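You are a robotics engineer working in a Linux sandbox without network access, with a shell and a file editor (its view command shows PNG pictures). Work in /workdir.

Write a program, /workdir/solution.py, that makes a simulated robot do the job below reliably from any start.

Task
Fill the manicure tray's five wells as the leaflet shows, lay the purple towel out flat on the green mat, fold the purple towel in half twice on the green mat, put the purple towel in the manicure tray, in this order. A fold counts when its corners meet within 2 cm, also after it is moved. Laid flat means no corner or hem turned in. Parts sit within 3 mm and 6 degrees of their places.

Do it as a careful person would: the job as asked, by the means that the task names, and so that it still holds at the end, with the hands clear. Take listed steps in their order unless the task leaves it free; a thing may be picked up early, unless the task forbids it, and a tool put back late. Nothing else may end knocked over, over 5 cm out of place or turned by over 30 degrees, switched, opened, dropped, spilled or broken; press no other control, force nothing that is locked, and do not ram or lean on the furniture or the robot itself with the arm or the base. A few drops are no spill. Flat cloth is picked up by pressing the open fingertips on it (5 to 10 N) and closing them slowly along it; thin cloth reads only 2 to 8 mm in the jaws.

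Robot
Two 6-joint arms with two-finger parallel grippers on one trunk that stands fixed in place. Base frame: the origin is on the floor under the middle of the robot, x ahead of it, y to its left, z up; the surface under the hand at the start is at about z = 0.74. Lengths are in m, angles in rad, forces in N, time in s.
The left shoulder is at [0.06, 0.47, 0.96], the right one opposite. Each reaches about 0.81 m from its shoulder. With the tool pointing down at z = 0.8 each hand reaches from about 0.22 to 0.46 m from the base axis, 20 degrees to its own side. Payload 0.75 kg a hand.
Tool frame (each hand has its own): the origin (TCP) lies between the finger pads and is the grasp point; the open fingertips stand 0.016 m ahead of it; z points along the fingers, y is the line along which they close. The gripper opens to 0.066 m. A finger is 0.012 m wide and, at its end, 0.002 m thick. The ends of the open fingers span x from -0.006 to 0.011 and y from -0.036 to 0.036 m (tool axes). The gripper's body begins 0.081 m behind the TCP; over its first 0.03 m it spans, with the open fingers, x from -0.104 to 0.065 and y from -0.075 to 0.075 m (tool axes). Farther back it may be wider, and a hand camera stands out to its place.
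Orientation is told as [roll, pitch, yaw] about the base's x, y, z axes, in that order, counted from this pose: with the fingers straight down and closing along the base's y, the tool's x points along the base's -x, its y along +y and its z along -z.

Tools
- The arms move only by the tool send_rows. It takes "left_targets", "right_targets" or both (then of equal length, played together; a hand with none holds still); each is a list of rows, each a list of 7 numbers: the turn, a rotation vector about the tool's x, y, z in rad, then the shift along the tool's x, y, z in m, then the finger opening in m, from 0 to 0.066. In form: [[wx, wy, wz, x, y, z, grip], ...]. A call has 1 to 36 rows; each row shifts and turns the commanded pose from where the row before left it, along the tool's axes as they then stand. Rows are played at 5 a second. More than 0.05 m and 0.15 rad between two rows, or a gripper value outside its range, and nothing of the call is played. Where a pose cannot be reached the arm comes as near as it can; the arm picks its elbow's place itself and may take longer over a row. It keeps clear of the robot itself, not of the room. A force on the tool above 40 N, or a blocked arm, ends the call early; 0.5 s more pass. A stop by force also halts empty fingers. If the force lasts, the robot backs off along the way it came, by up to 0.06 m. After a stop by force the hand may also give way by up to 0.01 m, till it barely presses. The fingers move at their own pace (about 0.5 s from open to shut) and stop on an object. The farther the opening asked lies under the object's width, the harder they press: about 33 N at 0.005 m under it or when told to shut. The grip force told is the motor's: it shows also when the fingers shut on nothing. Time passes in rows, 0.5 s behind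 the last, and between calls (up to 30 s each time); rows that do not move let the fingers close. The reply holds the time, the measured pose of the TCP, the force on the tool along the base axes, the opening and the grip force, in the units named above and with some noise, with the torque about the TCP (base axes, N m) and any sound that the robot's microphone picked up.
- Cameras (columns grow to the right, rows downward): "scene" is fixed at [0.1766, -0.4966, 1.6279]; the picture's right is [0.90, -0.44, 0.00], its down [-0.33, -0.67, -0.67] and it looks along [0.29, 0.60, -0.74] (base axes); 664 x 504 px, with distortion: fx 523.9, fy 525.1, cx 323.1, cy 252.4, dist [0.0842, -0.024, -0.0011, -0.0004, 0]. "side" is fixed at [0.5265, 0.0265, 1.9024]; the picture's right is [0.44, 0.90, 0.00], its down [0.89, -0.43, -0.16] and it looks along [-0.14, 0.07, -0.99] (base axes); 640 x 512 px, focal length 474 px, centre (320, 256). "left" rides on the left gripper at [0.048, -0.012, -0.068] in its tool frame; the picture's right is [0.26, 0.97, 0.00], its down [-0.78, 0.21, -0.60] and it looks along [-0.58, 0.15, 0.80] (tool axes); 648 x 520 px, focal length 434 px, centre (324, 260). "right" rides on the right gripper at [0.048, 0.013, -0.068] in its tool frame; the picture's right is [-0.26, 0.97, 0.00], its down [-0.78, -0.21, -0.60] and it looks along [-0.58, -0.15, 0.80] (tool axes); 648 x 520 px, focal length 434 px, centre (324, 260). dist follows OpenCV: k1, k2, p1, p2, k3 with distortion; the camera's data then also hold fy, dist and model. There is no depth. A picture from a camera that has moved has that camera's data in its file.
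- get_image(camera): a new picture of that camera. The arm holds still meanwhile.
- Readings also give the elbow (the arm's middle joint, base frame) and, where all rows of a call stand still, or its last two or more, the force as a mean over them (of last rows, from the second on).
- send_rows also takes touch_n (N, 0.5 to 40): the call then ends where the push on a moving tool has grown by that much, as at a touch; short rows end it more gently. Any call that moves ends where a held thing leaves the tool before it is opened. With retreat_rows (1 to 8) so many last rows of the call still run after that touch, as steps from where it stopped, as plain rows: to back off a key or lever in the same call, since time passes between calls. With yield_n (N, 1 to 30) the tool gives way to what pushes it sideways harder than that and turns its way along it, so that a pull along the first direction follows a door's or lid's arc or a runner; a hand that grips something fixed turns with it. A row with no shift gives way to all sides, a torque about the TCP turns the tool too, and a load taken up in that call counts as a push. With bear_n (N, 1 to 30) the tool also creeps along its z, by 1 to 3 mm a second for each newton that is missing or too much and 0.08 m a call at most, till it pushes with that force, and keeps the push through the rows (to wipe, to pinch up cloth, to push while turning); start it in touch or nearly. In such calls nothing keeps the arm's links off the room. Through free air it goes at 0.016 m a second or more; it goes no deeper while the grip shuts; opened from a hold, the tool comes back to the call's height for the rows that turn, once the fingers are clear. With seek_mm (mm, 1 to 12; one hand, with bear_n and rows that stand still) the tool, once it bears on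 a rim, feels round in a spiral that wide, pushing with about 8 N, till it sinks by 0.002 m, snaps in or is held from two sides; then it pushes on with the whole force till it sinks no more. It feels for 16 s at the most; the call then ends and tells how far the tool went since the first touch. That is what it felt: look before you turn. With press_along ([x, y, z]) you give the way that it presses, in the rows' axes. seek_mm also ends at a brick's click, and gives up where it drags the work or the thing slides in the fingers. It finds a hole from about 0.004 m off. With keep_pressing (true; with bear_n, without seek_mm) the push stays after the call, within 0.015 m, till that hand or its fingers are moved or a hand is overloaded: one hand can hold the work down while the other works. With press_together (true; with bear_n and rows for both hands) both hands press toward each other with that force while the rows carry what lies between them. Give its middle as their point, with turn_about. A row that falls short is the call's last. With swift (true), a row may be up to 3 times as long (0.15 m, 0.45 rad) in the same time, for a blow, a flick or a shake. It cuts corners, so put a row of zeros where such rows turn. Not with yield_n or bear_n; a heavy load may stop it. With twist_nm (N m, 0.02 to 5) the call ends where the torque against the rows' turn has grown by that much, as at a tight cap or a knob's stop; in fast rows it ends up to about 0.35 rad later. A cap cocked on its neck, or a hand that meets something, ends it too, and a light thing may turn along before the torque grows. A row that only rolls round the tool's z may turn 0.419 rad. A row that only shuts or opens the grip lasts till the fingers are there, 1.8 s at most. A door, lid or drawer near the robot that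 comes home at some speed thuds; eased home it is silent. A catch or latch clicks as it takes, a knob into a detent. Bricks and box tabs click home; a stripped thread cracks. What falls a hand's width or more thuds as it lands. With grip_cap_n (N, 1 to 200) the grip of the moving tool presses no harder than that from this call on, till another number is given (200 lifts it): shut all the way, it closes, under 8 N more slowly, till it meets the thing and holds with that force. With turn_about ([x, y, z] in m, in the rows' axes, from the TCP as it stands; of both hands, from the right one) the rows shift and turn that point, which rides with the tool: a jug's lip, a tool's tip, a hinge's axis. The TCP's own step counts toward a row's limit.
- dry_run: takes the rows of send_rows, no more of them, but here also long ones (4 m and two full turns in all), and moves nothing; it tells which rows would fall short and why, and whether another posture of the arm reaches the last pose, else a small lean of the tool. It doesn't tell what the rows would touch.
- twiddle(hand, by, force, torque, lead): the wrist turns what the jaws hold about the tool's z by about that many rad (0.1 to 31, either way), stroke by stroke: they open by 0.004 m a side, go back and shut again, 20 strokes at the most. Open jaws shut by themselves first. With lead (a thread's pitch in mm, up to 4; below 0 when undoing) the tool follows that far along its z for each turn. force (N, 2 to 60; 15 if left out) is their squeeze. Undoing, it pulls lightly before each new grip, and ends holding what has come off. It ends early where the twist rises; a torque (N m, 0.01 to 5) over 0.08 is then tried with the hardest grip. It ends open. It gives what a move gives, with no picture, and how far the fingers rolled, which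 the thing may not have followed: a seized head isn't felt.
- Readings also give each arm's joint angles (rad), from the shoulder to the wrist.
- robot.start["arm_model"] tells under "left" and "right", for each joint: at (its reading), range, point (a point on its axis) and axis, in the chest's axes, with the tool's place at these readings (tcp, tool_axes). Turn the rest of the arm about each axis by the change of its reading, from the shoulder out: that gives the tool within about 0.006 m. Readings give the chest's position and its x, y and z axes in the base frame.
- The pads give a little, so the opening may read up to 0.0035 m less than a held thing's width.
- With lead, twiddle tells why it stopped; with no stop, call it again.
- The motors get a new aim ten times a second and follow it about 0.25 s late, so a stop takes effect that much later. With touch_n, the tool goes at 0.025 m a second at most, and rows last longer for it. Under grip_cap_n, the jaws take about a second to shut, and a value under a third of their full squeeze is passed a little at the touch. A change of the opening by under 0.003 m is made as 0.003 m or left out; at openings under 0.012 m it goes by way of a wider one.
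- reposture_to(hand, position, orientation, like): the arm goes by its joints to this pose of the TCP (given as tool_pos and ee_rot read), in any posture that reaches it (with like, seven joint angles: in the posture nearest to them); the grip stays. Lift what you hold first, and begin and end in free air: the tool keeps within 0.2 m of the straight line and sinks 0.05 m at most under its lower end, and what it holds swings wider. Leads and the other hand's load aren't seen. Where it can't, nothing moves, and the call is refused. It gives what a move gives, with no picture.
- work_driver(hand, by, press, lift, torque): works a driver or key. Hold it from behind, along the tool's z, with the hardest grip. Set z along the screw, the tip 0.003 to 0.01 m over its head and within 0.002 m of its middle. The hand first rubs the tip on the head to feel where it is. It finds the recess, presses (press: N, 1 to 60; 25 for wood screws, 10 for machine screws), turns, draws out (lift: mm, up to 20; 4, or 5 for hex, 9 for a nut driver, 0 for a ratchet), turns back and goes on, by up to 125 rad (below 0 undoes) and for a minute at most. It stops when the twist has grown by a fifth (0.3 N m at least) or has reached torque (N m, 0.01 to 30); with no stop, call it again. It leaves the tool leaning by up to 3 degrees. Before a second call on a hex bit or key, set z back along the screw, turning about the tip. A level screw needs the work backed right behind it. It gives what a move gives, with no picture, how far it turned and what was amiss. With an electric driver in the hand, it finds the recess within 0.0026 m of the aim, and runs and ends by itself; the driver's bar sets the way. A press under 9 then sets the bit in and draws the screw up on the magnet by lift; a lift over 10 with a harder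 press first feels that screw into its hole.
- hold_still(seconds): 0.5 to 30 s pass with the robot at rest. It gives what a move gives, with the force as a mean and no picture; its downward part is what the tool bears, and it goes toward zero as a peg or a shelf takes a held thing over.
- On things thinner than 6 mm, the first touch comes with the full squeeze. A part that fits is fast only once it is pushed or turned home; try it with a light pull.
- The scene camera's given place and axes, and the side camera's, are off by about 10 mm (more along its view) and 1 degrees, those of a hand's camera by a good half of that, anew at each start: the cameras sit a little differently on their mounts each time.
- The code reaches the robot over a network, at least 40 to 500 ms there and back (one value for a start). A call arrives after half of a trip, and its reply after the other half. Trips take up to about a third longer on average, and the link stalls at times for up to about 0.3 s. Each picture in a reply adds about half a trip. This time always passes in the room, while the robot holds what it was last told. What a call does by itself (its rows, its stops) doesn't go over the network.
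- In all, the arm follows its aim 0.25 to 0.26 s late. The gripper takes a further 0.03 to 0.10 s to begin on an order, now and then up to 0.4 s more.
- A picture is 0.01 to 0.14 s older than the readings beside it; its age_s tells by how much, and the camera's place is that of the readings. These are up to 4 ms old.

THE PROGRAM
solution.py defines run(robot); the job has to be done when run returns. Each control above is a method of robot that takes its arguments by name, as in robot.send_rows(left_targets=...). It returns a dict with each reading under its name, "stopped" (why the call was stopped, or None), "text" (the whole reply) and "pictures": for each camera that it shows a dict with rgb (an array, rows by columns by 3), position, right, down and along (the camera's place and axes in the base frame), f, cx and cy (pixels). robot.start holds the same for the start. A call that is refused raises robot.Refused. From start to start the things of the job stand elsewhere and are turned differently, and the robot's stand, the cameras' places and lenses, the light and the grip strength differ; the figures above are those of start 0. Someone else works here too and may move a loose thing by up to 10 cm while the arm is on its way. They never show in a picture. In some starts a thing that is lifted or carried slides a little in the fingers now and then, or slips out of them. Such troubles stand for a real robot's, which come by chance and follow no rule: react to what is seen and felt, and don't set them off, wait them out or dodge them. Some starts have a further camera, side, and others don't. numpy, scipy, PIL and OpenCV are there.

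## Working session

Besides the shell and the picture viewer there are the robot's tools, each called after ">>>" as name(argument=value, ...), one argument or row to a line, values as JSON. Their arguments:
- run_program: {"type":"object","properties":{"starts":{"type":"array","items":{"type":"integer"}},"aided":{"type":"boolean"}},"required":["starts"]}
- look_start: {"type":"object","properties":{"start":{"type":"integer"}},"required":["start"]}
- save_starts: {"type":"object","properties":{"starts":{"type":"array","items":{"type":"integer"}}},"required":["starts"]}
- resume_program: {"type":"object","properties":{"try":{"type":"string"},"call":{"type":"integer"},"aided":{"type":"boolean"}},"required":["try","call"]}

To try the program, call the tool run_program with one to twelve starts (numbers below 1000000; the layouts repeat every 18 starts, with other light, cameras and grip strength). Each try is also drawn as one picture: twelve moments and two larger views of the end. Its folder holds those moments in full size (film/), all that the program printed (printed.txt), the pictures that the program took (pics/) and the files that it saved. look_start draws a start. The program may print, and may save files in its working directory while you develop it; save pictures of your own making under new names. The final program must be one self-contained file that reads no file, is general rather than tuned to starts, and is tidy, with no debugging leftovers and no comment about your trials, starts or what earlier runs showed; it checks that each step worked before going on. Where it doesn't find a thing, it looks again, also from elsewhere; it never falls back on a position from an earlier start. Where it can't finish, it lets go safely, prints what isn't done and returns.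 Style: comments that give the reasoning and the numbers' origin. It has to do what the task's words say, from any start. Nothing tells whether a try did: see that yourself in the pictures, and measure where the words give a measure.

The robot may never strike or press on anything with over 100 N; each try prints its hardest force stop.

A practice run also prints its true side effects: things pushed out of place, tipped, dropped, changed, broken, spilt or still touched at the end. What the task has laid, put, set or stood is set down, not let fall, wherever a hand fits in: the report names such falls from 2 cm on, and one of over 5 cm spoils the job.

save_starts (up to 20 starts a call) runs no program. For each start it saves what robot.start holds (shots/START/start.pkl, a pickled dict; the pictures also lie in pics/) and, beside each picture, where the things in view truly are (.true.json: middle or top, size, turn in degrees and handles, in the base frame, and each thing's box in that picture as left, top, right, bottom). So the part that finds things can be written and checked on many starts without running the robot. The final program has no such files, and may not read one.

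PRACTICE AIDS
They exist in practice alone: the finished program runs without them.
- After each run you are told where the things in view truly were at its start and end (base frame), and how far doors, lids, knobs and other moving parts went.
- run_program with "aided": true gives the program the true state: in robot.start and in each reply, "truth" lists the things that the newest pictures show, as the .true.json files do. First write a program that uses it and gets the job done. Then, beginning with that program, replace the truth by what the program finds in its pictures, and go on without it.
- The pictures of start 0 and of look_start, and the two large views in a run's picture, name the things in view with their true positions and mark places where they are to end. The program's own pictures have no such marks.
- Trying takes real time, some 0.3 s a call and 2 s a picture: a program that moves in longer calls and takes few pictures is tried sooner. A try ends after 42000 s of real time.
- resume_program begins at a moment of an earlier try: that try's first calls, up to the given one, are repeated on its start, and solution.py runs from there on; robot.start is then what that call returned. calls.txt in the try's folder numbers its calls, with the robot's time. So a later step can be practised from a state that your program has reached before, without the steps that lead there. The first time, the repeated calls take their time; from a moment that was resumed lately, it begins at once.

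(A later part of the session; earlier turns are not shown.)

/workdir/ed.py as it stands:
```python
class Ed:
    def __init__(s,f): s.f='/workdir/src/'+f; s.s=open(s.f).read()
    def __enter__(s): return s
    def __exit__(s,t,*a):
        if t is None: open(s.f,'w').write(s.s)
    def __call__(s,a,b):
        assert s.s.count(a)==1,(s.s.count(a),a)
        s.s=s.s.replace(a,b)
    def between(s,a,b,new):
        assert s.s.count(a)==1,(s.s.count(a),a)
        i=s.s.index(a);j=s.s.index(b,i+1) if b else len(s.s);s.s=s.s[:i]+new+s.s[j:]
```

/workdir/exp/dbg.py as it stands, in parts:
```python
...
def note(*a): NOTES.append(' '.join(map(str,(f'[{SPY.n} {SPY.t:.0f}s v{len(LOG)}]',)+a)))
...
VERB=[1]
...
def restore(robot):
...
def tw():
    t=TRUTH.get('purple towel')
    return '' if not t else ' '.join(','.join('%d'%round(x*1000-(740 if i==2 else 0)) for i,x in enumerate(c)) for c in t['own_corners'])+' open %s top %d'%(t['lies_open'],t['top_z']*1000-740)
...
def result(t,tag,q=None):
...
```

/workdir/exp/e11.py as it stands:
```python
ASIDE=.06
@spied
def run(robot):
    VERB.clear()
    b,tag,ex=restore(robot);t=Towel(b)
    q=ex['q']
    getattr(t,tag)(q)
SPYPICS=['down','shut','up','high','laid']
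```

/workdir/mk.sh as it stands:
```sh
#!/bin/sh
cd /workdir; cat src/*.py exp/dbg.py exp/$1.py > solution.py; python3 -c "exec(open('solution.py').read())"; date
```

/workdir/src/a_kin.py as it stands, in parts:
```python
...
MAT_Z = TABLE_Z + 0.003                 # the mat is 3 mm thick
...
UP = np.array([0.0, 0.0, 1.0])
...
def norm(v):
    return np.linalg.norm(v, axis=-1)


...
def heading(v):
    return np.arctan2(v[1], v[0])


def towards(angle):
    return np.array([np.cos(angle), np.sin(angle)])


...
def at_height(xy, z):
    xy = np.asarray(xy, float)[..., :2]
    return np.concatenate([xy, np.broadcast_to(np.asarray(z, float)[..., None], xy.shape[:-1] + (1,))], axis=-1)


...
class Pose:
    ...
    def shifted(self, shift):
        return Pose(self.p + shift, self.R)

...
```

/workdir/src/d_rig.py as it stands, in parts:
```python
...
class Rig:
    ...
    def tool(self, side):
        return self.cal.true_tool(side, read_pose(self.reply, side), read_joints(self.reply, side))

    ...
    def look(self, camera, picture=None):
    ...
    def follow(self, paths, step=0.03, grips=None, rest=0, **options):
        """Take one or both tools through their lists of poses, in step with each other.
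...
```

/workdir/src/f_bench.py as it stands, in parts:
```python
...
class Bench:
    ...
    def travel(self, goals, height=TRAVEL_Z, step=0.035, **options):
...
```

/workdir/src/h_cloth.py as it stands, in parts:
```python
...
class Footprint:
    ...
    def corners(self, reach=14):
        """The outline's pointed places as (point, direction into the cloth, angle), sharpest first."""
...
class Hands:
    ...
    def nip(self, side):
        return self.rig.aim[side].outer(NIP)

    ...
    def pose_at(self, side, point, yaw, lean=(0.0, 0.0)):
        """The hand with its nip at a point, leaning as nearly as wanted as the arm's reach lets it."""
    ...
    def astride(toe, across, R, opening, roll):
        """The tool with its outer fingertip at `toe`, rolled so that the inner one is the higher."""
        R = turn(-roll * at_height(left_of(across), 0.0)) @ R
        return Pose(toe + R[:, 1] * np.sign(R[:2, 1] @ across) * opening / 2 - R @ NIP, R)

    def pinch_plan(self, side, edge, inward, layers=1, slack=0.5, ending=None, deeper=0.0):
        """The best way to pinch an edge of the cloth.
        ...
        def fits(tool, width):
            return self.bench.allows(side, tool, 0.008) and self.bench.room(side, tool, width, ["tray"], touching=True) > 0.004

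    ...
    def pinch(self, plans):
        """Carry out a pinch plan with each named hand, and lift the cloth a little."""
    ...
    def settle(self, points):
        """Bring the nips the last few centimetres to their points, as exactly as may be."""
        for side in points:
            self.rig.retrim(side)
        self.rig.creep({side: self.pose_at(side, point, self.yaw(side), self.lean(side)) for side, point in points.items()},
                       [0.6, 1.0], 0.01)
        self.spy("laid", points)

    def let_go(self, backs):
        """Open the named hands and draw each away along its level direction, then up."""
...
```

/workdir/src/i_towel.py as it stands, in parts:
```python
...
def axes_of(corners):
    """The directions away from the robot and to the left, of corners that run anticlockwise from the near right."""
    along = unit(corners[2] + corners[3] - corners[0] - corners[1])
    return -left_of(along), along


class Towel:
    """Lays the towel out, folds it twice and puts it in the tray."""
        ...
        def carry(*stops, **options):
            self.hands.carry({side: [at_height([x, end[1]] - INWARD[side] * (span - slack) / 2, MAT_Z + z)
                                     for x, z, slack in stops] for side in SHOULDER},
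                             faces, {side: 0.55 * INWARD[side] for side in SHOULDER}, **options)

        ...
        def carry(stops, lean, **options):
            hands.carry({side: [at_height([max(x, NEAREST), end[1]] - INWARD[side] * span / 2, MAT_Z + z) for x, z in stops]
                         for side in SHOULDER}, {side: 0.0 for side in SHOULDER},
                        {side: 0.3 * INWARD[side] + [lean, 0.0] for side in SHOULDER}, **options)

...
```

```bash
cd /workdir; ls runs | tail -3; grep -n "cream jar" runs/043_start31/notes.txt | cut -c1-220; awk 'NR<75' runs/043_start31/notes.txt | cut -c1-210; C=1 python3 show.py 4 0.75 045_31 2 3 4 5 044_27 2 3 4 5 8 9 11 12
```

```text
043_start33
044_start27
045_start31
35:[161 269s v65] locate cream jar [283.7 457.3 740.9] [0.69] err [0.6 0.8 0.9] yaw 23 tilt 0/0
47:[206 338s v81] locate cream jar [529.4 372.5 748. ] [0.55] err [ 3.6  3.1 -7. ] yaw 23 tilt 0/24
186:[569 1122s v184] final cream jar err [ 4.   1.5 -7. ] yaw 113 tilt 0/24
285:[788 1620s v242] final cream jar err [ 4.5  0.8 -7. ] yaw 112 tilt 0/24
[37 63s v29] locate remover bottle [327.1 559.3 739.8] [0.99] err [-0.1  0.3  0.3] yaw 2 tilt 0/0
[37 63s v29] plan left lean -0.2 [380.  80. 743.]
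[40 74s v30] expect [1.0] miss [11.6  3.   8.  -2.5  4.9 -2.6]
[45 79s v31] expect [0.99] miss [-0.7  0.2  2.4 -0.7  0.2 -1. ]
[47 83s v31] plan left lean -0.2 [380.  80. 743.]
[53 94s v33] hold [0.78] w 34.0 [-8.8 -0.1 63.3] miss [ 1.8  3.4  2.3  0.2  0.1 -1.9] err [-0.6 -0.8 -0.3] yaw 2 tilt 0/0
[55 98s v33] release miss [ 7.5  2.1 -1.4 -0.5  1.7 -3.3] tray [  522.9   474.8 -1435.4]
[63 112s v35] locate remover bottle [381.4  79.  742.2] [0.98] err [ 0.2  0.2 -0.3] yaw 1 tilt 0/0
[63 112s v35] plan left lean 0.2 [635.6 386.5 748. ]
[66 117s v36] expect [1.0] miss [-1.9  6.6  4.  -1.2 -0.4 -5.1]
[71 121s v37] expect [0.96] miss [-4.7 -5.5  5.   1.8 -1.9  1.8]
[73 125s v37] plan left lean 0.2 [635.6 386.5 748. ]
[80 138s v39] hold [0.82] w 33.8 [14.3  0.  64.5] miss [ 6.9 -1.1  1.9 -0.3  1.6 -0.6] err [-0.2  0.2 -1.9] yaw 1 tilt 1/1
[83 140s v41] hold [0.81] w 33.8 [14.1 -0.4 64.2] miss [-6.  -0.9 -4.9 -0.7  0.6 -0.4] err [ 1.1 -0.  -2.8] yaw 0 tilt 1/0
[87 145s v43] hold [0.95] w 33.8 [13.7 -0.2 63.6] miss [-0.2  1.7  3.1 -0.6  0.4 -1.7] err [-0.  -0.1 -2.2] yaw 1 tilt 1/0
[87 145s v43] release miss [-0.2  1.7  3.1 -0.6  0.4 -1.7] tray [  521.6   472.3 -1436.6]
[95 161s v45] locate remover bottle [634.9 383.5 747.3] [0.97] err [-0.1 -0.1 -0.2] yaw 1 tilt 0/0
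[99 171s v47] locate nail buffer [ 343.1 -299.3  739.4] [1.0] err [-0.1 -0.5 -0.7] yaw -0 tilt 0/0
[99 171s v47] plan right lean 0.4 [340.  80. 743.]
[102 175s v48] expect [0.97] miss [-17.5   6.    4.2   0.6  -2.4  -4. ]
[107 180s v49] expect [1.0] miss [ 5.3  0.5 -9.   0.7  1.2  1.4]
[109 184s v49] plan right lean 0.4 [340.  80. 743.]
[115 195s v51] hold [1.0] w 24.1 [28.1 -0.2 65.6] miss [ 9.4 -1.6 -0.8  1.2  1.3  3.9] err [ 1.3 -0.4  0.7] yaw 0 tilt 1/2
[117 198s v51] release miss [-13.5   7.2   1.1  -2.2  -3.6  -4.4] tray [  522.6   473.4 -1436.6]
[125 213s v53] locate nail buffer [342.4  84.2 742.3] [1.0] err [ 0.3  0.8 -0.8] yaw -1 tilt 0/0
[125 213s v53] plan left lean 0.0 [585.1 378.3 748. ]
[128 217s v54] expect [1.0] miss [ 3.  11.2 -2.3 -1.   0.3 -3.8]
[133 221s v55] expect [0.98] miss [-1.4 -4.1  1.   0.1  0.1  0.6]
[135 226s v55] plan left lean 0.0 [585.1 378.3 748. ]
[142 238s v57] hold [0.92] w 24.0 [ 2.6 -0.4 71. ] miss [ 5.7  2.2 -2.6  0.3  0.3 -2. ] err [-0.1 -0.5  0.2] yaw 0 tilt 1/1
[145 240s v59] hold [0.96] w 24.0 [ 2.6 -0.8 70.9] miss [-2.7 -7.7  4.1  3.  -0.5  3.9] err [-0.7 -1.   0.1] yaw -0 tilt 1/1
[149 245s v61] hold [0.82] w 24.0 [ 3.1 -0.9 70.9] miss [-0.6 -2.9 -2.4 -2.3  0.5 -4.4] err [-0.7 -0.9  0.3] yaw 0 tilt 0/0
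[149 245s v61] release miss [-0.6 -2.9 -2.4 -2.3  0.5 -4.4] tray [  522.3   472.  -1437.4]
[157 261s v63] locate nail buffer [586.5 376.8 747.7] [0.88] err [-0.3 -0.2 -0.4] yaw -4 tilt 0/0
[161 269s v65] locate cream jar [283.7 457.3 740.9] [0.69] err [0.6 0.8 0.9] yaw 23 tilt 0/0
[161 269s v65] plan left lean 0.0 [533.2 370.5 748. ]
[164 275s v66] expect [0.48] miss [10.8 11.   5.9 -0.9  2.4 -4.6]
[169 280s v67] expect [0.52] miss [1.1 2.7 3.7 0.2 0.6 0.4]
[171 284s v67] plan left lean 0.0 [533.2 370.5 748. ]
[178 296s v69] hold [0.83] w 43.7 [ 2.  -0.  36.1] miss [ 2.2  0.4 -2.  -0.5 -0.6  0.5] err [ 0.5 -0.3  0.5] yaw 23 tilt 1/0
[181 298s v71] hold [0.76] w 43.7 [ 1.5 -0.1 36.4] miss [ 0.8  0.4  1.7  0.5  0.7 -1.3] err [ 0.2 -0.1  0. ] yaw 23 tilt 0/2
[185 303s v73] hold [0.94] w 43.7 [14.7  0.  63.2] miss [-1.5 10.5 -2.  -1.3  0.3 -3.9] err [ -8.5  -0.9 -27.5] yaw 23 tilt 8/0
[190 309s v75] hold [0.45] w 43.7 [26.5 -0.3 73.1] miss [-0.9  1.9  5.  -0.2  0.3 -1.1] err [ -9.   -0.9 -40.5] yaw 23 tilt 16/8
[193 312s v77] hold [0.0] w 43.7 [25.3  0.3 75.7] miss [ -4.8 -29.1  -7.8   1.1  -0.7  13.5] err [  4.    0.6 -43.6] yaw 21 tilt 1/23
[198 321s v79] hold [0.0] w 43.7 [25.3  0.3 75.7] miss [-1.7 17.5  1.  -1.6  0.3 -6.6] err [  4.8   1.1 -43.2] yaw 22 tilt 1/25
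[198 321s v79] release miss [-1.7 17.5  1.  -1.6  0.3 -6.6] tray [  520.7   472.6 -1442.8]
[206 338s v81] locate cream jar [529.4 372.5 748. ] [0.55] err [ 3.6  3.1 -7. ] yaw 23 tilt 0/24
[212 349s v84] locate red polish [271.2 353.5 738.4] [0.94] err [ 0.2 -0.1 -1.6] yaw 0 tilt 0/0
[212 349s v84] plan left lean 0.0 [477.9 362.9 748. ]
[215 358s v85] expect [0.98] miss [ 8.6  6.4 -0.5 -1.9  0.1 -4.9]
[220 362s v86] expect [1.0] miss [ 2.1 -1.4  5.9 -0.4  0.6 -0.2]
[222 366s v86] plan left lean 0.0 [477.9 362.9 748. ]
[229 379s v88] hold [0.82] w 14.2 [ 2.8  0.5 58.7] miss [ 3.4  4.2  2.2 -0.2  1.3 -1.1] err [ 1.3 -0.3  0.4] yaw 0 tilt 1/1
[232 381s v90] hold [0.9] w 14.2 [ 3.8 -0.3 56.4] miss [ 3.9 -5.2 -3.8 -1.3 -1.5  0.3] err [ 0.1 -0.6 -0. ] yaw 1 tilt 1/1
[236 386s v92] hold [0.84] w 14.2 [ 4.2  0.6 56.6] miss [ 1.7  0.8 -3.6 -1.   0.4 -3.5] err [-0.2  0.  -0.7] yaw -0 tilt 1/0
[236 386s v92] release miss [ 1.7  0.8 -3.6 -1.   0.4 -3.5] tray [  520.8   472.3 -1444. ]
[244 403s v94] locate red polish [478.4 363.2 747. ] [0.98] err [ 0.3 -0.2 -1. ] yaw -0 tilt 0/0
[250 417s v97] locate pink polish [ 275.6 -236.   740.4] [0.86] err [-0.5 -1.4  0.4] yaw 3 tilt 0/0
[250 417s v97] plan right lean 0.4 [340.  80. 743.]
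[253 427s v98] expect [0.96] miss [-14.6   7.8  -3.5  -0.6  -0.8  -3.2]
[258 432s v99] expect [0.97] miss [ 0.9 -3.5  2.2  0.9  0.7 -0.9]
[260 436s v99] plan right lean 0.4 [340.  80. 743.]
[266 448s v101] hold [0.85] w 14.2 [25.7  0.7 54.8] miss [-0.   0.4 -0.5 -0.2 -0.7  0. ] err [ 1.   0.3 -1.5] yaw 2 tilt 2/2
[268 452s v101] release miss [-3.   2.   2.9 -0.2 -0.2 -2.6] tray [  520.5   472.8 -1444.3]
[278 474s v104] locate pink polish [339.9  80.3 742.7] [0.99] err [ 0.5  1.2 -0.3] yaw 0 tilt 0/0
[278 474s v104] plan left lean 0.0 [430.9 358.  748. ]
[281 482s v105] expect [0.99] miss [ 5.7  7.9  2.9 -0.5 -1.2 -6.1]
[286 487s v106] expect [1.0] miss [-2.8 -0.4 -1.2 -0.6 -0.2 -0.3]
[288 491s v106] plan left lean 0.0 [430.9 358.  748. ]
[295 504s v108] hold [0.99] w 14.2 [ 1.3 -0.8 56.6] miss [ 4.8  1.7 -2.7 -0.1  0.  -1.2] err [ 0.4 -0.   0.4] yaw -0 tilt 1/1
[298 506s v110] hold [1.0] w 14.2 [ 1.5 -0.8 56.2] miss [-1.4 -6.7  3.5  0.9  0.5  1. ] err [ 0.2 -0.  -0.6] yaw -1 tilt 1/0
[302 511s v112] hold [0.96] w 14.2 [ 3.  -0.4 55.9] miss [ 0.9 -0.7 -2.4 -1.3  0.2 -3.5] err [-0.   0.4 -0.1] yaw -0 tilt 2/1
[302 511s v112] release miss [ 0.9 -0.7 -2.4 -1.3  0.2 -3.5] tray [  520.6   472.5 -1442.6]
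[310 527s v114] locate pink polish [431.  357.1 747.8] [0.99] err [ 0.3  0.3 -0.2] yaw -0 tilt 0/0
```

View /workdir/v/m.png

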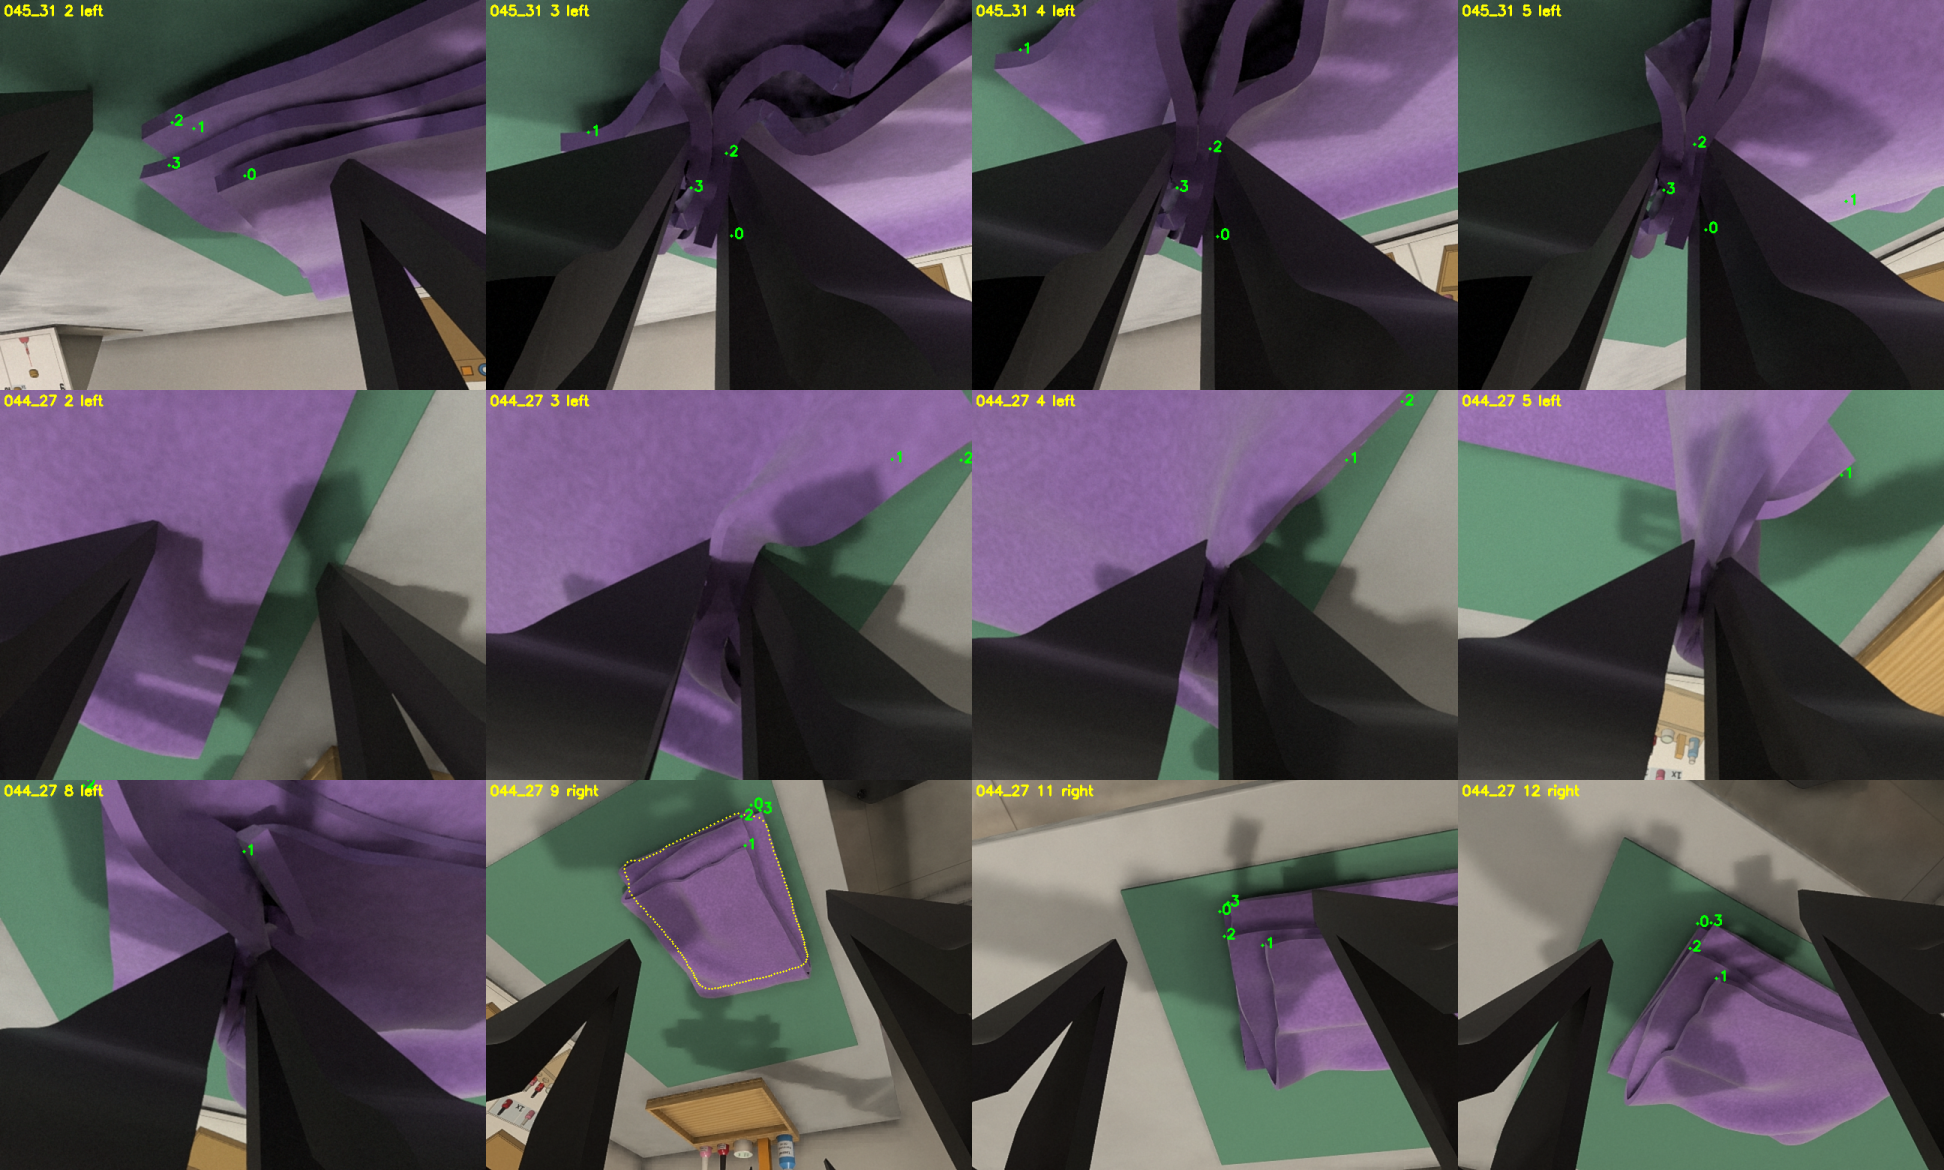

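```bash
cd /workdir && python3 - <<'E'
from ed import Ed
with Ed('h_cloth.py') as r:
    r('''# and the tool's poses with open and with shut jaws.
Pinch = collections.namedtuple("Pinch", "cost across opening wide shut")
NO_PINCH = Pinch(np.inf, None, None, None, None)
''','''# and the tool's poses with open, with half shut and with shut jaws.
Pinch = collections.namedtuple("Pinch", "cost across opening wide half shut")
NO_PINCH = Pinch(np.inf, *[None] * 5)
''')
    r('''        roll = 0.004 * (layers - 1) / opening   # pressed layers are 4 mm thick
''','''        stack = STACK * (layers - 1)   # so much higher than the outer fingertip the inner one rests
''')
    r.between('''                wide = self.astride(at_height(pin - across * opening, level)''','''        return best
''','''                # The outer fingertip keeps to the ground until it is well under the lowest layer.
                stages = ((opening, 0.0, 1.0), (opening / 2, 0.0, 1.8), (0.0, 0.45 * stack, ENDROLL))
                tools = [self.astride(at_height(pin - across * width, level + rise), across, R, width, roll * stack / opening)
                         for width, rise, roll in stages]
                if all(fits(tool, stage[0]) for tool, stage in zip(tools, stages)):
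                    best = Pinch(cost, across, opening, *tools)
''')
    r("RIDGE, tool, tool)","RIDGE, tool, tool, tool)")
    r("_, across, openings, wide, shut =","_, across, openings, wide, half, shut =")
    r("rig.follow({side: [shut[side].shifted(UP * heights[side])] for side in plans}, 0.002,","rig.follow({side: [tool[side].shifted(UP * heights[side]) for tool in (half, shut)] for side in plans}, 0.002,")
    r("RIDGE = 0.036 ","STACK=.0055;ENDROLL=1.1\nRIDGE = 0.036 ")
with Ed('d_rig.py') as r:
    r('''            openings = np.linspace(self.grip[side], (grips or {}).get(side, self.grip[side]), count + 1)[1:]
''','''            openings = np.interp(progress[1:], [0, len(line) - 1], [self.grip[side], {**self.grip, **(grips or {})}[side]])
''')
with Ed('i_towel.py') as r:
    r("ASIDE = 0.028\n","ASIDE = 0.05;BULGE=.012;DEEP=.004\n")
    r("(0.03, length - 0.07, 0.15), (0.03, length / 2, 0.19), (0.03, 0.15, 0.175)","(BULGE, length - 0.07, 0.15), (BULGE, length / 2, 0.19), (BULGE, 0.15, 0.175)")
    r("[(0.025, 0.06, 0.125), (0.015, 0.015, 0.065)]","[(.8*BULGE, 0.06, 0.125), (.5*BULGE, 0.015, 0.065)]")
    r("deeper=0.004)","deeper=DEEP)")
    r("0.043 * along","(0.039+DEEP) * along")
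E
sed -i 's/^ASIDE=.06//' exp/e11.py; ./mk.sh e11
```

```text
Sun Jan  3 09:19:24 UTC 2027
```

>>> resume_program(
  try="043_start27",
  call=562,
  aided=true,
)

```text
start 27: the program ran to its end; ended at 1129 s after 43 calls; force stops 0; side effects: none; picture: runs/046_start27/film.png
truly, at the start (base frame, m): manicure tray middle [0.643, 0.477, 0.751], turned 88.0 degrees; red polish bottle middle [0.306, 0.2, 0.775], turned 3.0 degrees; remover bottle middle [0.329, 0.36, 0.789], turned 120.0 degrees; cuticle cream jar middle [0.427, 0.437, 0.76], turned -6.0 degrees; pink polish bottle middle [0.309, -0.164, 0.775], turned -20.0 degrees; nail buffer block middle [0.462, -0.227, 0.785], turned 54.0 degrees; purple towel middle [0.57, -0.345, 0.762], its own corners [[0.508, -0.251, 0.743], [0.527, -0.393, 0.743], [0.651, -0.448, 0.743], [0.59, -0.195, 0.743]], 29% lying open; green mat top [0.511, 0.07, 0.743], turned 90.0 degrees; manicure tray top [0.642, 0.446, 0.746], turned 178.0 degrees
truly, at the end (base frame, m): manicure tray middle [0.643, 0.476, 0.751], turned 88.0 degrees; red polish bottle middle [0.702, 0.577, 0.783], turned -4.0 degrees; remover bottle middle [0.546, 0.583, 0.797], turned -2.0 degrees; cuticle cream jar middle [0.65, 0.579, 0.768], turned -114.0 degrees; pink polish bottle middle [0.75, 0.576, 0.783], turned -1.0 degrees; nail buffer block middle [0.597, 0.581, 0.793], turned 177.0 degrees; purple towel middle [0.418, -0.005, 0.757], its own corners [[0.353, -0.106, 0.746], [0.37, -0.089, 0.77], [0.365, -0.118, 0.76], [0.346, -0.1, 0.749]], 26% lying open; green mat top [0.511, 0.07, 0.743], turned 90.0 degrees; manicure tray top [0.642, 0.445, 0.746], turned 178.0 degrees; white round bead middle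 [0.506, -0.54, 0.753], turned -90.0 degrees
[43 1129s v14] end real 134 cpu 4 MB 192
```

>>> resume_program(
  try="043_start31",
  call=516,
  aided=true,
)

```text
start 31: the program ran to its end; ended at 1057 s after 33 calls; force stops 0; side effects: none; picture: runs/047_start31/film.png
truly, at the start (base frame, m): manicure tray middle [0.521, 0.48, 0.751], turned -82.0 degrees; red polish bottle middle [0.27, 0.36, 0.775], turned 84.0 degrees; remover bottle middle [0.325, 0.565, 0.789], turned 120.0 degrees; cuticle cream jar middle [0.282, 0.463, 0.76], turned 67.0 degrees; pink polish bottle middle [0.278, -0.228, 0.775], turned 115.0 degrees; nail buffer block middle [0.346, -0.292, 0.785], turned 177.0 degrees; purple towel middle [0.545, -0.335, 0.763], its own corners [[0.472, -0.248, 0.743], [0.511, -0.378, 0.742], [0.634, -0.431, 0.743], [0.551, -0.276, 0.775]], 26% lying open; green mat top [0.461, 0.07, 0.743], turned 90.0 degrees; manicure tray top [0.516, 0.511, 0.746], turned 8.0 degrees
truly, at the end (base frame, m): manicure tray middle [0.519, 0.48, 0.751], turned -82.0 degrees; red polish bottle middle [0.477, 0.371, 0.783], turned -172.0 degrees; remover bottle middle [0.631, 0.391, 0.797], turned -173.0 degrees; cuticle cream jar middle [0.525, 0.377, 0.775], turned 75.0 degrees; pink polish bottle middle [0.43, 0.364, 0.783], turned -172.0 degrees; nail buffer block middle [0.583, 0.384, 0.793], turned 8.0 degrees; purple towel middle [0.386, 0.042, 0.759], its own corners [[0.338, -0.053, 0.765], [0.339, -0.046, 0.746], [0.323, -0.054, 0.748], [0.339, -0.066, 0.752]], 25% lying open; green mat top [0.461, 0.07, 0.743], turned 90.0 degrees; manicure tray top [0.515, 0.511, 0.746], turned 8.0 degrees
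[33 1056s v11] end real 135 cpu 3 MB 186
```

```bash
cd /workdir; for d in $(ls runs | tail -2); do echo $d; cut -c1-200 runs/$d/notes.txt; done; C=1 python3 show.py 4 0.6 047_31 2 3 4 9 046_27 3 5 9 12
```

```text
046_start27
[0 0s v0] restored fold_across 1059.6 1059.8 0.0
[2 0s v2] quad [ 351.6 -111.1] [ 494.2 -108. ] [488.5 284.8] [352.3 289.4]
[2 0s v2] CKPT fold_across
[13 1072s v3]    down l w48.6 nip[404 275   1] miss[-2  0 -1] 358,-114,6 360,281,6 357,286,11 352,-109,10 open 0.5 top 28
[15 1076s v4]    shut l w6.3 nip[405 255   1] miss[-2 -4 -1] 355,-106,6 376,279,6 372,283,25 349,-101,10 open 0.48 top 28
[17 1078s v5]    up l w4.5 nip[395 255  35] miss[ 7 -4 14] 355,-106,6 373,278,27 355,274,58 349,-101,10 open 0.48 top 60
[19 1082s v6]    high l w4.5 nip[402  83 170] miss[3 0 8] 355,-106,6 372,103,163 356,96,185 349,-101,10 open 0.3 top 196
[24 1096s v8] footprint 0.0438 308,223:59 493,-101:95 352,-97:107 485,165:108 | 355,-106,6 372,103,163 357,96,185 349,-101,10 open 0.3 top 196
[29 1107s v9]    laid l w4.5 nip[391 -57  24] miss[ 0 -2  3] 353,-106,6 355,-66,24 343,-64,25 346,-100,10 open 0.26 top 62
[30 1108s v9]    open l w22.5 nip[391 -57  24] miss[ 0 -2  3] 
[36 1118s v11] footprint 0.0294 489,-101:94 489,87:102 348,89:104 370,-113:125 346,-83:141 | 353,-106,6 370,-89,30 365,-118,20 346,-100,9 open 0.26 top 50
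[43 1129s v14] inspect {'right': array([ 357.8, -117.5])} 353,-106,6 370,-89,30 365,-118,20 346,-100,9 open 0.26 top 50
[43 1129s v14] RESULT fold2 A 7,-6 B 5,29 B-A 18,-1 SPREAD 29 | -4,14,6 -11,20,9 8,1,20 13,30,30 | 135,10 141,206 -6,210 turn 2
[43 1129s v14] A seen at [-9.7 15.5] was [-6.2  6.4]
[43 1129s v14] end real 134 cpu 4 MB 192
047_start31
[0 0s v0] restored even_out 990.0 990.2 0.0020000000000000018
[2 0s v2] quad [ 319.9 -123.9] [ 472.4 -112. ] [462.4  82.3] [310.8  79.8]
[2 0s v2] CKPT even_out
[10 1005s v3]    down l w64.3 nip[ 335 -107   15] miss[  0   3 -16] 332,-97,27 330,-109,6 319,-108,12 329,-117,16 open 0.27 top 37
[12 1012s v4]    shut l w8.6 nip[345 -93  14] miss[  9  16 -15] 338,-86,40 347,-93,11 334,-85,26 337,-96,46 open 0.25 top 46
[14 1014s v5]    up l w8.4 nip[352 -71  38] miss[ 1 -4 17] 346,-65,63 354,-70,34 341,-64,50 345,-76,69 open 0.24 top 69
[16 1020s v5]    dangling l w8.3 nip[456 119 272] miss[-1 -1  1] 
[20 1029s v6]    laid l w8.1 nip[351 -36  21] miss[-2  0 -1] 351,-38,46 353,-33,15 343,-34,35 352,-51,49 open 0.23 top 49
[21 1030s v6]    open l w26.2 nip[349 -37  20] miss[0 1 0] 
[26 1040s v8] footprint 0.0280 431,143:100 340,-69:115 296,89:118 471,-31:120 | 338,-53,25 339,-46,6 323,-54,8 339,-66,12 open 0.25 top 41
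[33 1056s v11] inspect {'right': array([330.2, -76. ])} 338,-53,25 339,-46,6 323,-54,8 339,-66,12 open 0.25 top 41
[33 1056s v11] RESULT even A 17,4 B 2,13 B-A 5,-11 SPREAD 20 | 14,21,6 -4,16,8 9,1,12 11,14,25 | 148,-3 149,195 0,181 turn 12
[33 1056s v11] end real 135 cpu 3 MB 186
```

View /workdir/v/m.png

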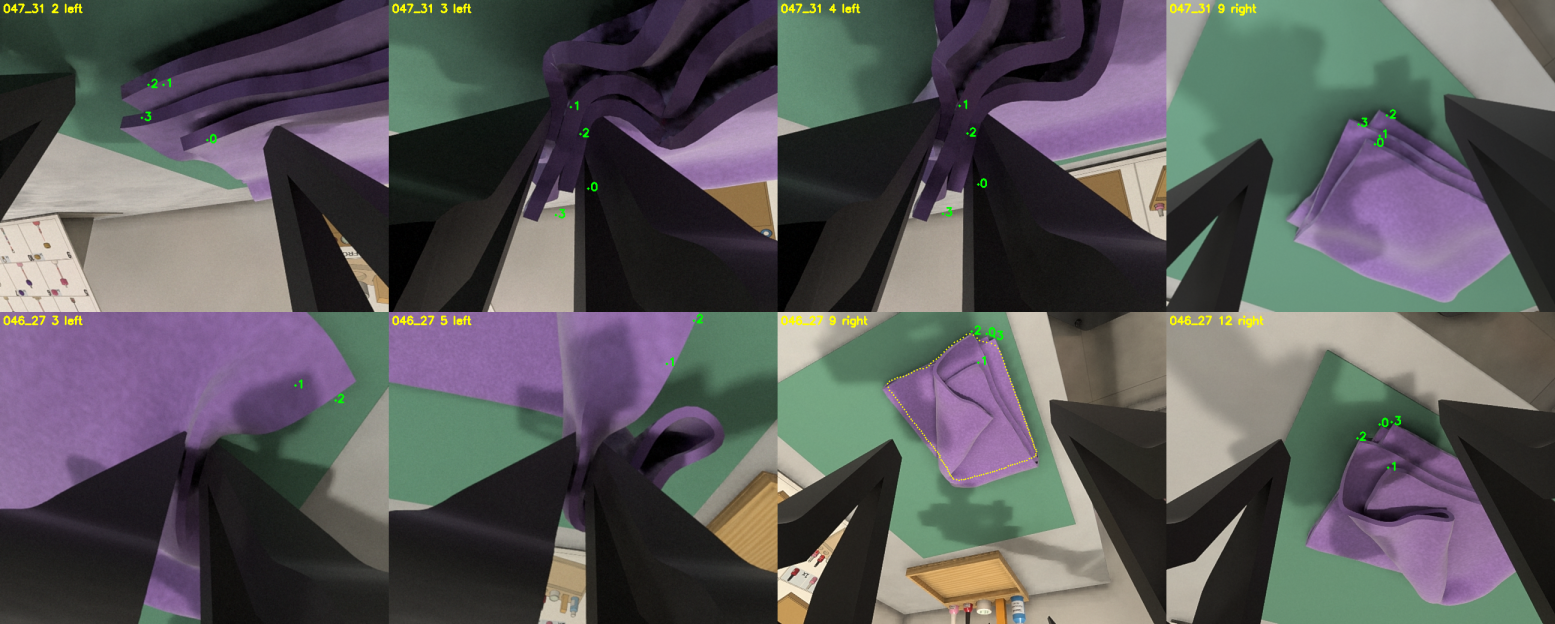

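```bash
cd /workdir && python3 - <<'E'
from ed import Ed
with Ed('i_towel.py') as r:
    r("ASIDE = 0.05;BULGE=.012;DEEP=.004\n","ASIDE = 0.035;BULGE=.025;DEEP=.006;TWIST=.8\n")
    r('''        def carry(stops, lean):
            hands.carry({side: [at_height(end + x * away + y * along, MAT_Z + z) for x, y, z in stops]},
                        {side: heading(-along)}, {side: lean * away}, step=0.014)
''','''        def carry(stops, lean, twist):
            hands.carry({side: [at_height(end + x * away + y * along, MAT_Z + z) for x, y, z in stops]},
                        {side: heading(-along) - twist}, {side: lean * away}, step=0.014)
''')
    r("(BULGE, length - 0.07, 0.15), (BULGE, length / 2, 0.19), (BULGE, 0.15, 0.175)], 0.1)","(BULGE, length - 0.07, 0.15)], 0.1, TWIST)\n        carry([(BULGE, length / 2, 0.19), (BULGE, 0.15, 0.175)], 0.1, TWIST)")
    r("(.5*BULGE, 0.015, 0.065)], 0.3)","(.5*BULGE, 0.015, 0.065)], 0.3, 0.0)")
E
./mk.sh e11
cat > f2.sh <<'E'
#!/bin/sh
cd /workdir; d=$(ls runs | tail -1); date; grep "up \|high\|laid\|RESULT\|Error\|!!" runs/$d/notes.txt | cut -c1-200; C=1 python3 show.py 3 0.7 $(echo $d | sed s/start//) $*
E
chmod +x f2.sh
```

```text
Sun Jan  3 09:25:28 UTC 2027
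```

>>> resume_program(
  try="043_start27",
  call=562,
  aided=true,
)

```text
start 27: the program ran to its end; ended at 1130 s after 44 calls; force stops 0; side effects: none; picture: runs/048_start27/film.png
truly, at the start (base frame, m): manicure tray middle [0.643, 0.477, 0.751], turned 88.0 degrees; red polish bottle middle [0.306, 0.2, 0.775], turned 3.0 degrees; remover bottle middle [0.329, 0.36, 0.789], turned 120.0 degrees; cuticle cream jar middle [0.427, 0.437, 0.76], turned -6.0 degrees; pink polish bottle middle [0.309, -0.164, 0.775], turned -20.0 degrees; nail buffer block middle [0.462, -0.227, 0.785], turned 54.0 degrees; purple towel middle [0.57, -0.345, 0.762], its own corners [[0.508, -0.251, 0.743], [0.527, -0.393, 0.743], [0.651, -0.448, 0.743], [0.59, -0.195, 0.743]], 29% lying open; green mat top [0.511, 0.07, 0.743], turned 90.0 degrees; manicure tray top [0.642, 0.446, 0.746], turned 178.0 degrees
truly, at the end (base frame, m): manicure tray middle [0.643, 0.476, 0.751], turned 88.0 degrees; red polish bottle middle [0.702, 0.577, 0.783], turned -4.0 degrees; remover bottle middle [0.546, 0.583, 0.797], turned -2.0 degrees; cuticle cream jar middle [0.65, 0.579, 0.768], turned -114.0 degrees; pink polish bottle middle [0.75, 0.576, 0.783], turned -1.0 degrees; nail buffer block middle [0.597, 0.581, 0.793], turned 177.0 degrees; purple towel middle [0.417, -0.002, 0.757], its own corners [[0.353, -0.107, 0.746], [0.374, -0.089, 0.77], [0.374, -0.119, 0.761], [0.347, -0.101, 0.749]], 25% lying open; green mat top [0.511, 0.07, 0.743], turned 90.0 degrees; manicure tray top [0.642, 0.445, 0.746], turned 178.0 degrees; white round bead middle [0.506, -0.54, 0.753], turned -90.0 degrees
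[44 1130s v14] end real 135 cpu 4 MB 192
```

```bash
cd /workdir && ./f2.sh 5 6 7 9 10 12
```

```text
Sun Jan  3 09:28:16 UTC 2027
[17 1078s v5]    up l w4.5 nip[380 254  36] miss[ 7 -5 14] 354,-107,6 363,267,41 359,268,64 348,-101,10 open 0.47 top 64
[20 1083s v6]    high l w4.2 nip[402  89 171] miss[ 1 -5  8] 354,-107,6 397,111,176 397,115,195 348,-101,10 open 0.28 top 195
[30 1108s v9]    laid l w4.2 nip[376 -56  27] miss[-1 -1  0] 353,-107,6 355,-45,29 340,-56,34 347,-101,10 open 0.25 top 58
[44 1130s v14] RESULT fold2 A 6,-6 B 0,30 B-A 24,0 SPREAD 32 | 4,6,6 -2,12,9 25,-6,21 25,24,30 | 144,7 145,203 -1,203 turn 1
```

View /workdir/v/m.png

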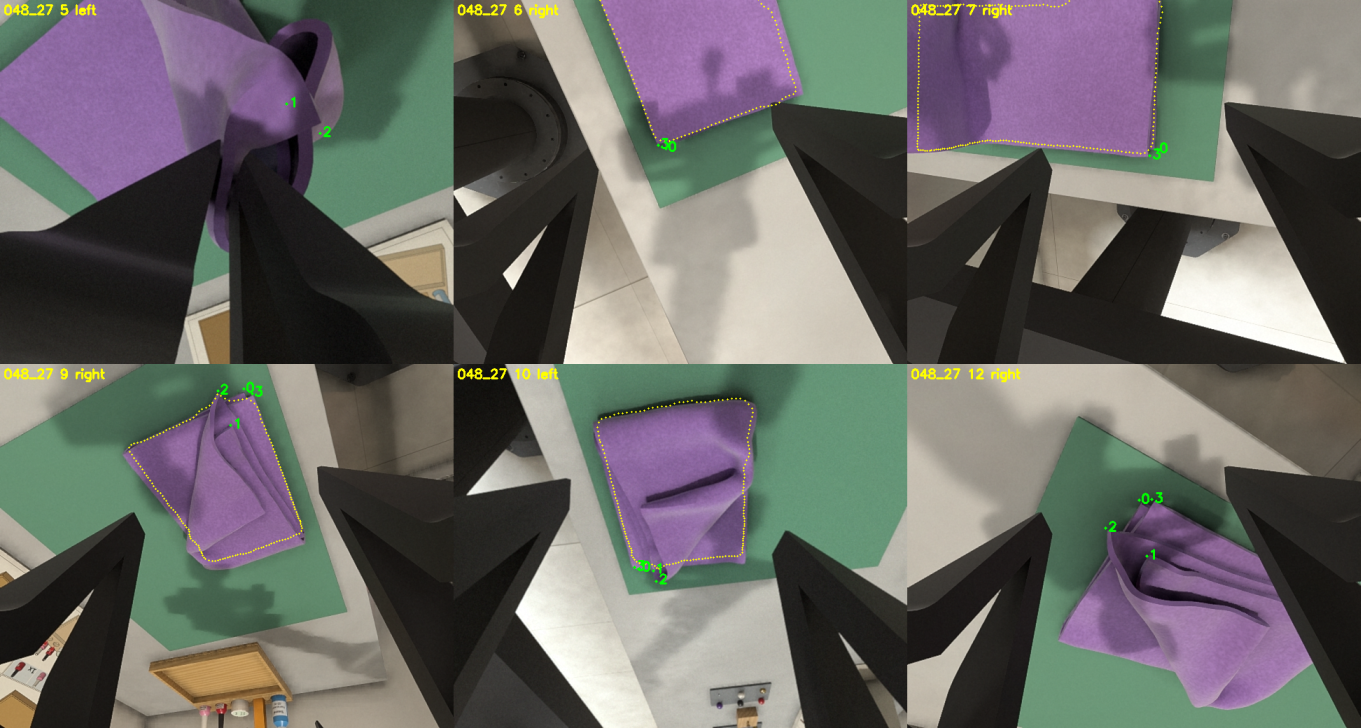

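```bash
cd /workdir && cat > exp/e12.py <<'E'
def fold(self, corners, aside, path, deep=.005):
    hands, side, b = self.hands, "left", self.bench
    away, along = axes_of(corners)
    hands.pinch({side: hands.pinch_plan(side, corners[3] + aside * away, -along, 2, 0.1, deeper=deep)})
    inset = (aside - 0.007) * away + (.039+deep) * along
    end = corners[0] + inset
    L = norm(end - hands.nip(side)[:2]);note('L',L)
    post=np.array([corners[1][0]+.03,corners[0][1]-.17,MAT_Z+.2])
    b.travel({'right':hands.pose_at('right',post,1.9,.75*towards(1.9))})
    for x,y,z,lean,tws in path:
        hands.carry({side: [at_height(end + x * away + y*L * along, MAT_Z + z)]},{side: heading(-along) - tws}, {side: lean * away}, step=0.014)
        self.rig.look('right');note('high',x,y,z,tw())
    hands.settle({side: at_height(end, MAT_Z + 0.024)})
    hands.let_go({side: -along})
    self.rig.look('right')
    result(self,'fold2',corners)
@spied
def run(robot):
    VERB.clear()
    b,tag,ex=restore(robot);t=Towel(b)
    fold(t,ex['q'],.035,[(.02,.9,.09,0,0),(.06,.75,.15,0,0),(.08,.5,.18,0,0),(.08,.35,.165,0,0),(.075,.2,.12,.1,0),(.04,.08,.075,.2,0),(.015,.025,.045,.3,0)])
SPYPICS=[]
E
./mk.sh e12
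```

```text
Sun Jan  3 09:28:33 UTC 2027
```

>>> resume_program(
  try="043_start27",
  call=562,
  aided=true,
)

```text
start 27: the program ran to its end; ended at 1100 s after 35 calls; force stops 0; side effects: none; picture: runs/049_start27/film.png
truly, at the start (base frame, m): manicure tray middle [0.643, 0.477, 0.751], turned 88.0 degrees; red polish bottle middle [0.306, 0.2, 0.775], turned 3.0 degrees; remover bottle middle [0.329, 0.36, 0.789], turned 120.0 degrees; cuticle cream jar middle [0.427, 0.437, 0.76], turned -6.0 degrees; pink polish bottle middle [0.309, -0.164, 0.775], turned -20.0 degrees; nail buffer block middle [0.462, -0.227, 0.785], turned 54.0 degrees; purple towel middle [0.57, -0.345, 0.762], its own corners [[0.508, -0.251, 0.743], [0.527, -0.393, 0.743], [0.651, -0.448, 0.743], [0.59, -0.195, 0.743]], 29% lying open; green mat top [0.511, 0.07, 0.743], turned 90.0 degrees; manicure tray top [0.642, 0.446, 0.746], turned 178.0 degrees
truly, at the end (base frame, m): manicure tray middle [0.643, 0.476, 0.751], turned 88.0 degrees; red polish bottle middle [0.702, 0.577, 0.783], turned -4.0 degrees; remover bottle middle [0.546, 0.583, 0.797], turned -2.0 degrees; cuticle cream jar middle [0.65, 0.579, 0.768], turned -114.0 degrees; pink polish bottle middle [0.75, 0.576, 0.783], turned -1.0 degrees; nail buffer block middle [0.597, 0.581, 0.793], turned 177.0 degrees; purple towel middle [0.428, -0.02, 0.756], its own corners [[0.338, -0.112, 0.746], [0.396, -0.098, 0.786], [0.381, -0.122, 0.763], [0.332, -0.106, 0.75]], 29% lying open; green mat top [0.511, 0.07, 0.743], turned 90.0 degrees; manicure tray top [0.642, 0.445, 0.746], turned 178.0 degrees; white round bead middle [0.506, -0.54, 0.753], turned -90.0 degrees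; gold flat bead middle [0.556, -0.54, 0.75], turned -90.0 degrees; black round bead middle [0.506, -0.59, 0.753], turned -90.0 degrees; red round bead middle [0.556, -0.59, 0.753], turned -90.0 degrees; purple round bead middle [0.456, -0.59, 0.753], turned -90.0 degrees; charm pin middle [0.526, -0.69, 0.813], turned -90.0 degrees
[35 1100s v10] end real 100 cpu 2 MB 130
```

```bash
cd /workdir && sed -i 's/show.py 3 0.7/show.py 4 0.6/' f2.sh && ./f2.sh 2:10
```

```text
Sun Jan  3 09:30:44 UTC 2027
[14 1077s v2]    up l w4.5 nip[381 255  35] miss[ 7 -5 15] 
[17 1082s v3] high 0.02 0.9 0.09 355,-109,6 378,238,92 372,227,115 349,-103,10 open 0.44 top 115
[19 1084s v4] high 0.06 0.75 0.15 355,-109,6 422,190,157 415,178,177 349,-103,10 open 0.36 top 177
[21 1086s v5] high 0.08 0.5 0.18 355,-109,6 441,110,182 435,99,205 349,-103,10 open 0.29 top 205
[23 1088s v6] high 0.08 0.35 0.165 355,-109,6 440,64,162 432,55,187 349,-103,10 open 0.28 top 187
[25 1089s v7] high 0.075 0.2 0.12 355,-109,6 433,17,113 422,8,138 349,-103,10 open 0.28 top 138
[27 1091s v8] high 0.04 0.08 0.075 355,-109,6 396,-24,69 385,-29,87 349,-103,10 open 0.26 top 99
[29 1093s v9] high 0.015 0.025 0.045 354,-109,6 369,-42,34 360,-45,49 348,-103,10 open 0.25 top 68
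[31 1095s v9]    laid l w4.5 nip[381 -68  30] miss[-2  1 -3] 
[35 1100s v10] RESULT fold2 A 6,-6 B 15,24 B-A 54,-1 SPREAD 64 | -13,1,6 -19,7,10 30,-9,23 45,15,46 | 143,2 139,395 3,400 turn 0
```

View /workdir/v/m.png

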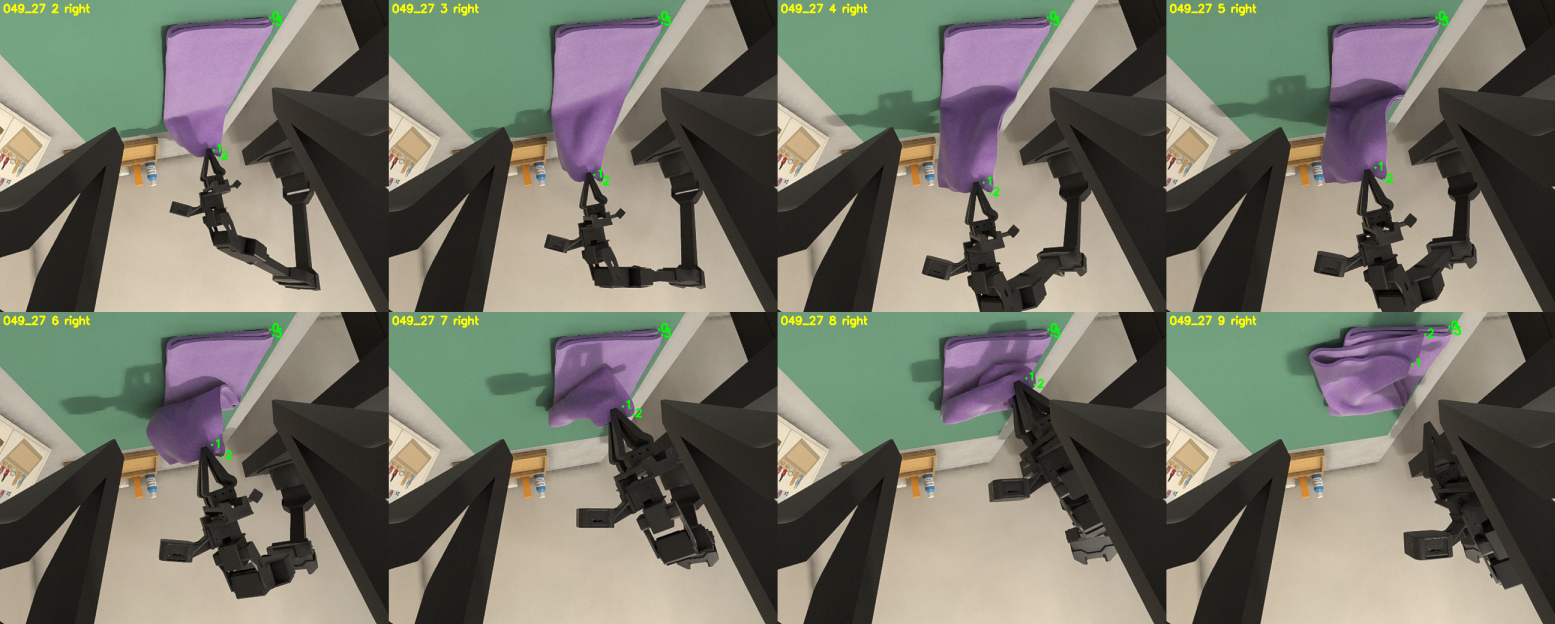

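```bash
cd /workdir && sed -i "s/^    fold(t,ex.*/    fold(t,ex['q'],.07,[(0,.9,.09,0,0),(0,.75,.15,0,0),(0,.5,.19,0,0),(0,.35,.175,0,0),(0,.17,.13,0,0),(0,.06,.08,.1,0),(0,.015,.045,.2,0)])/" exp/e12.py && ./mk.sh e12
```

```text
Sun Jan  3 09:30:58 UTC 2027
```

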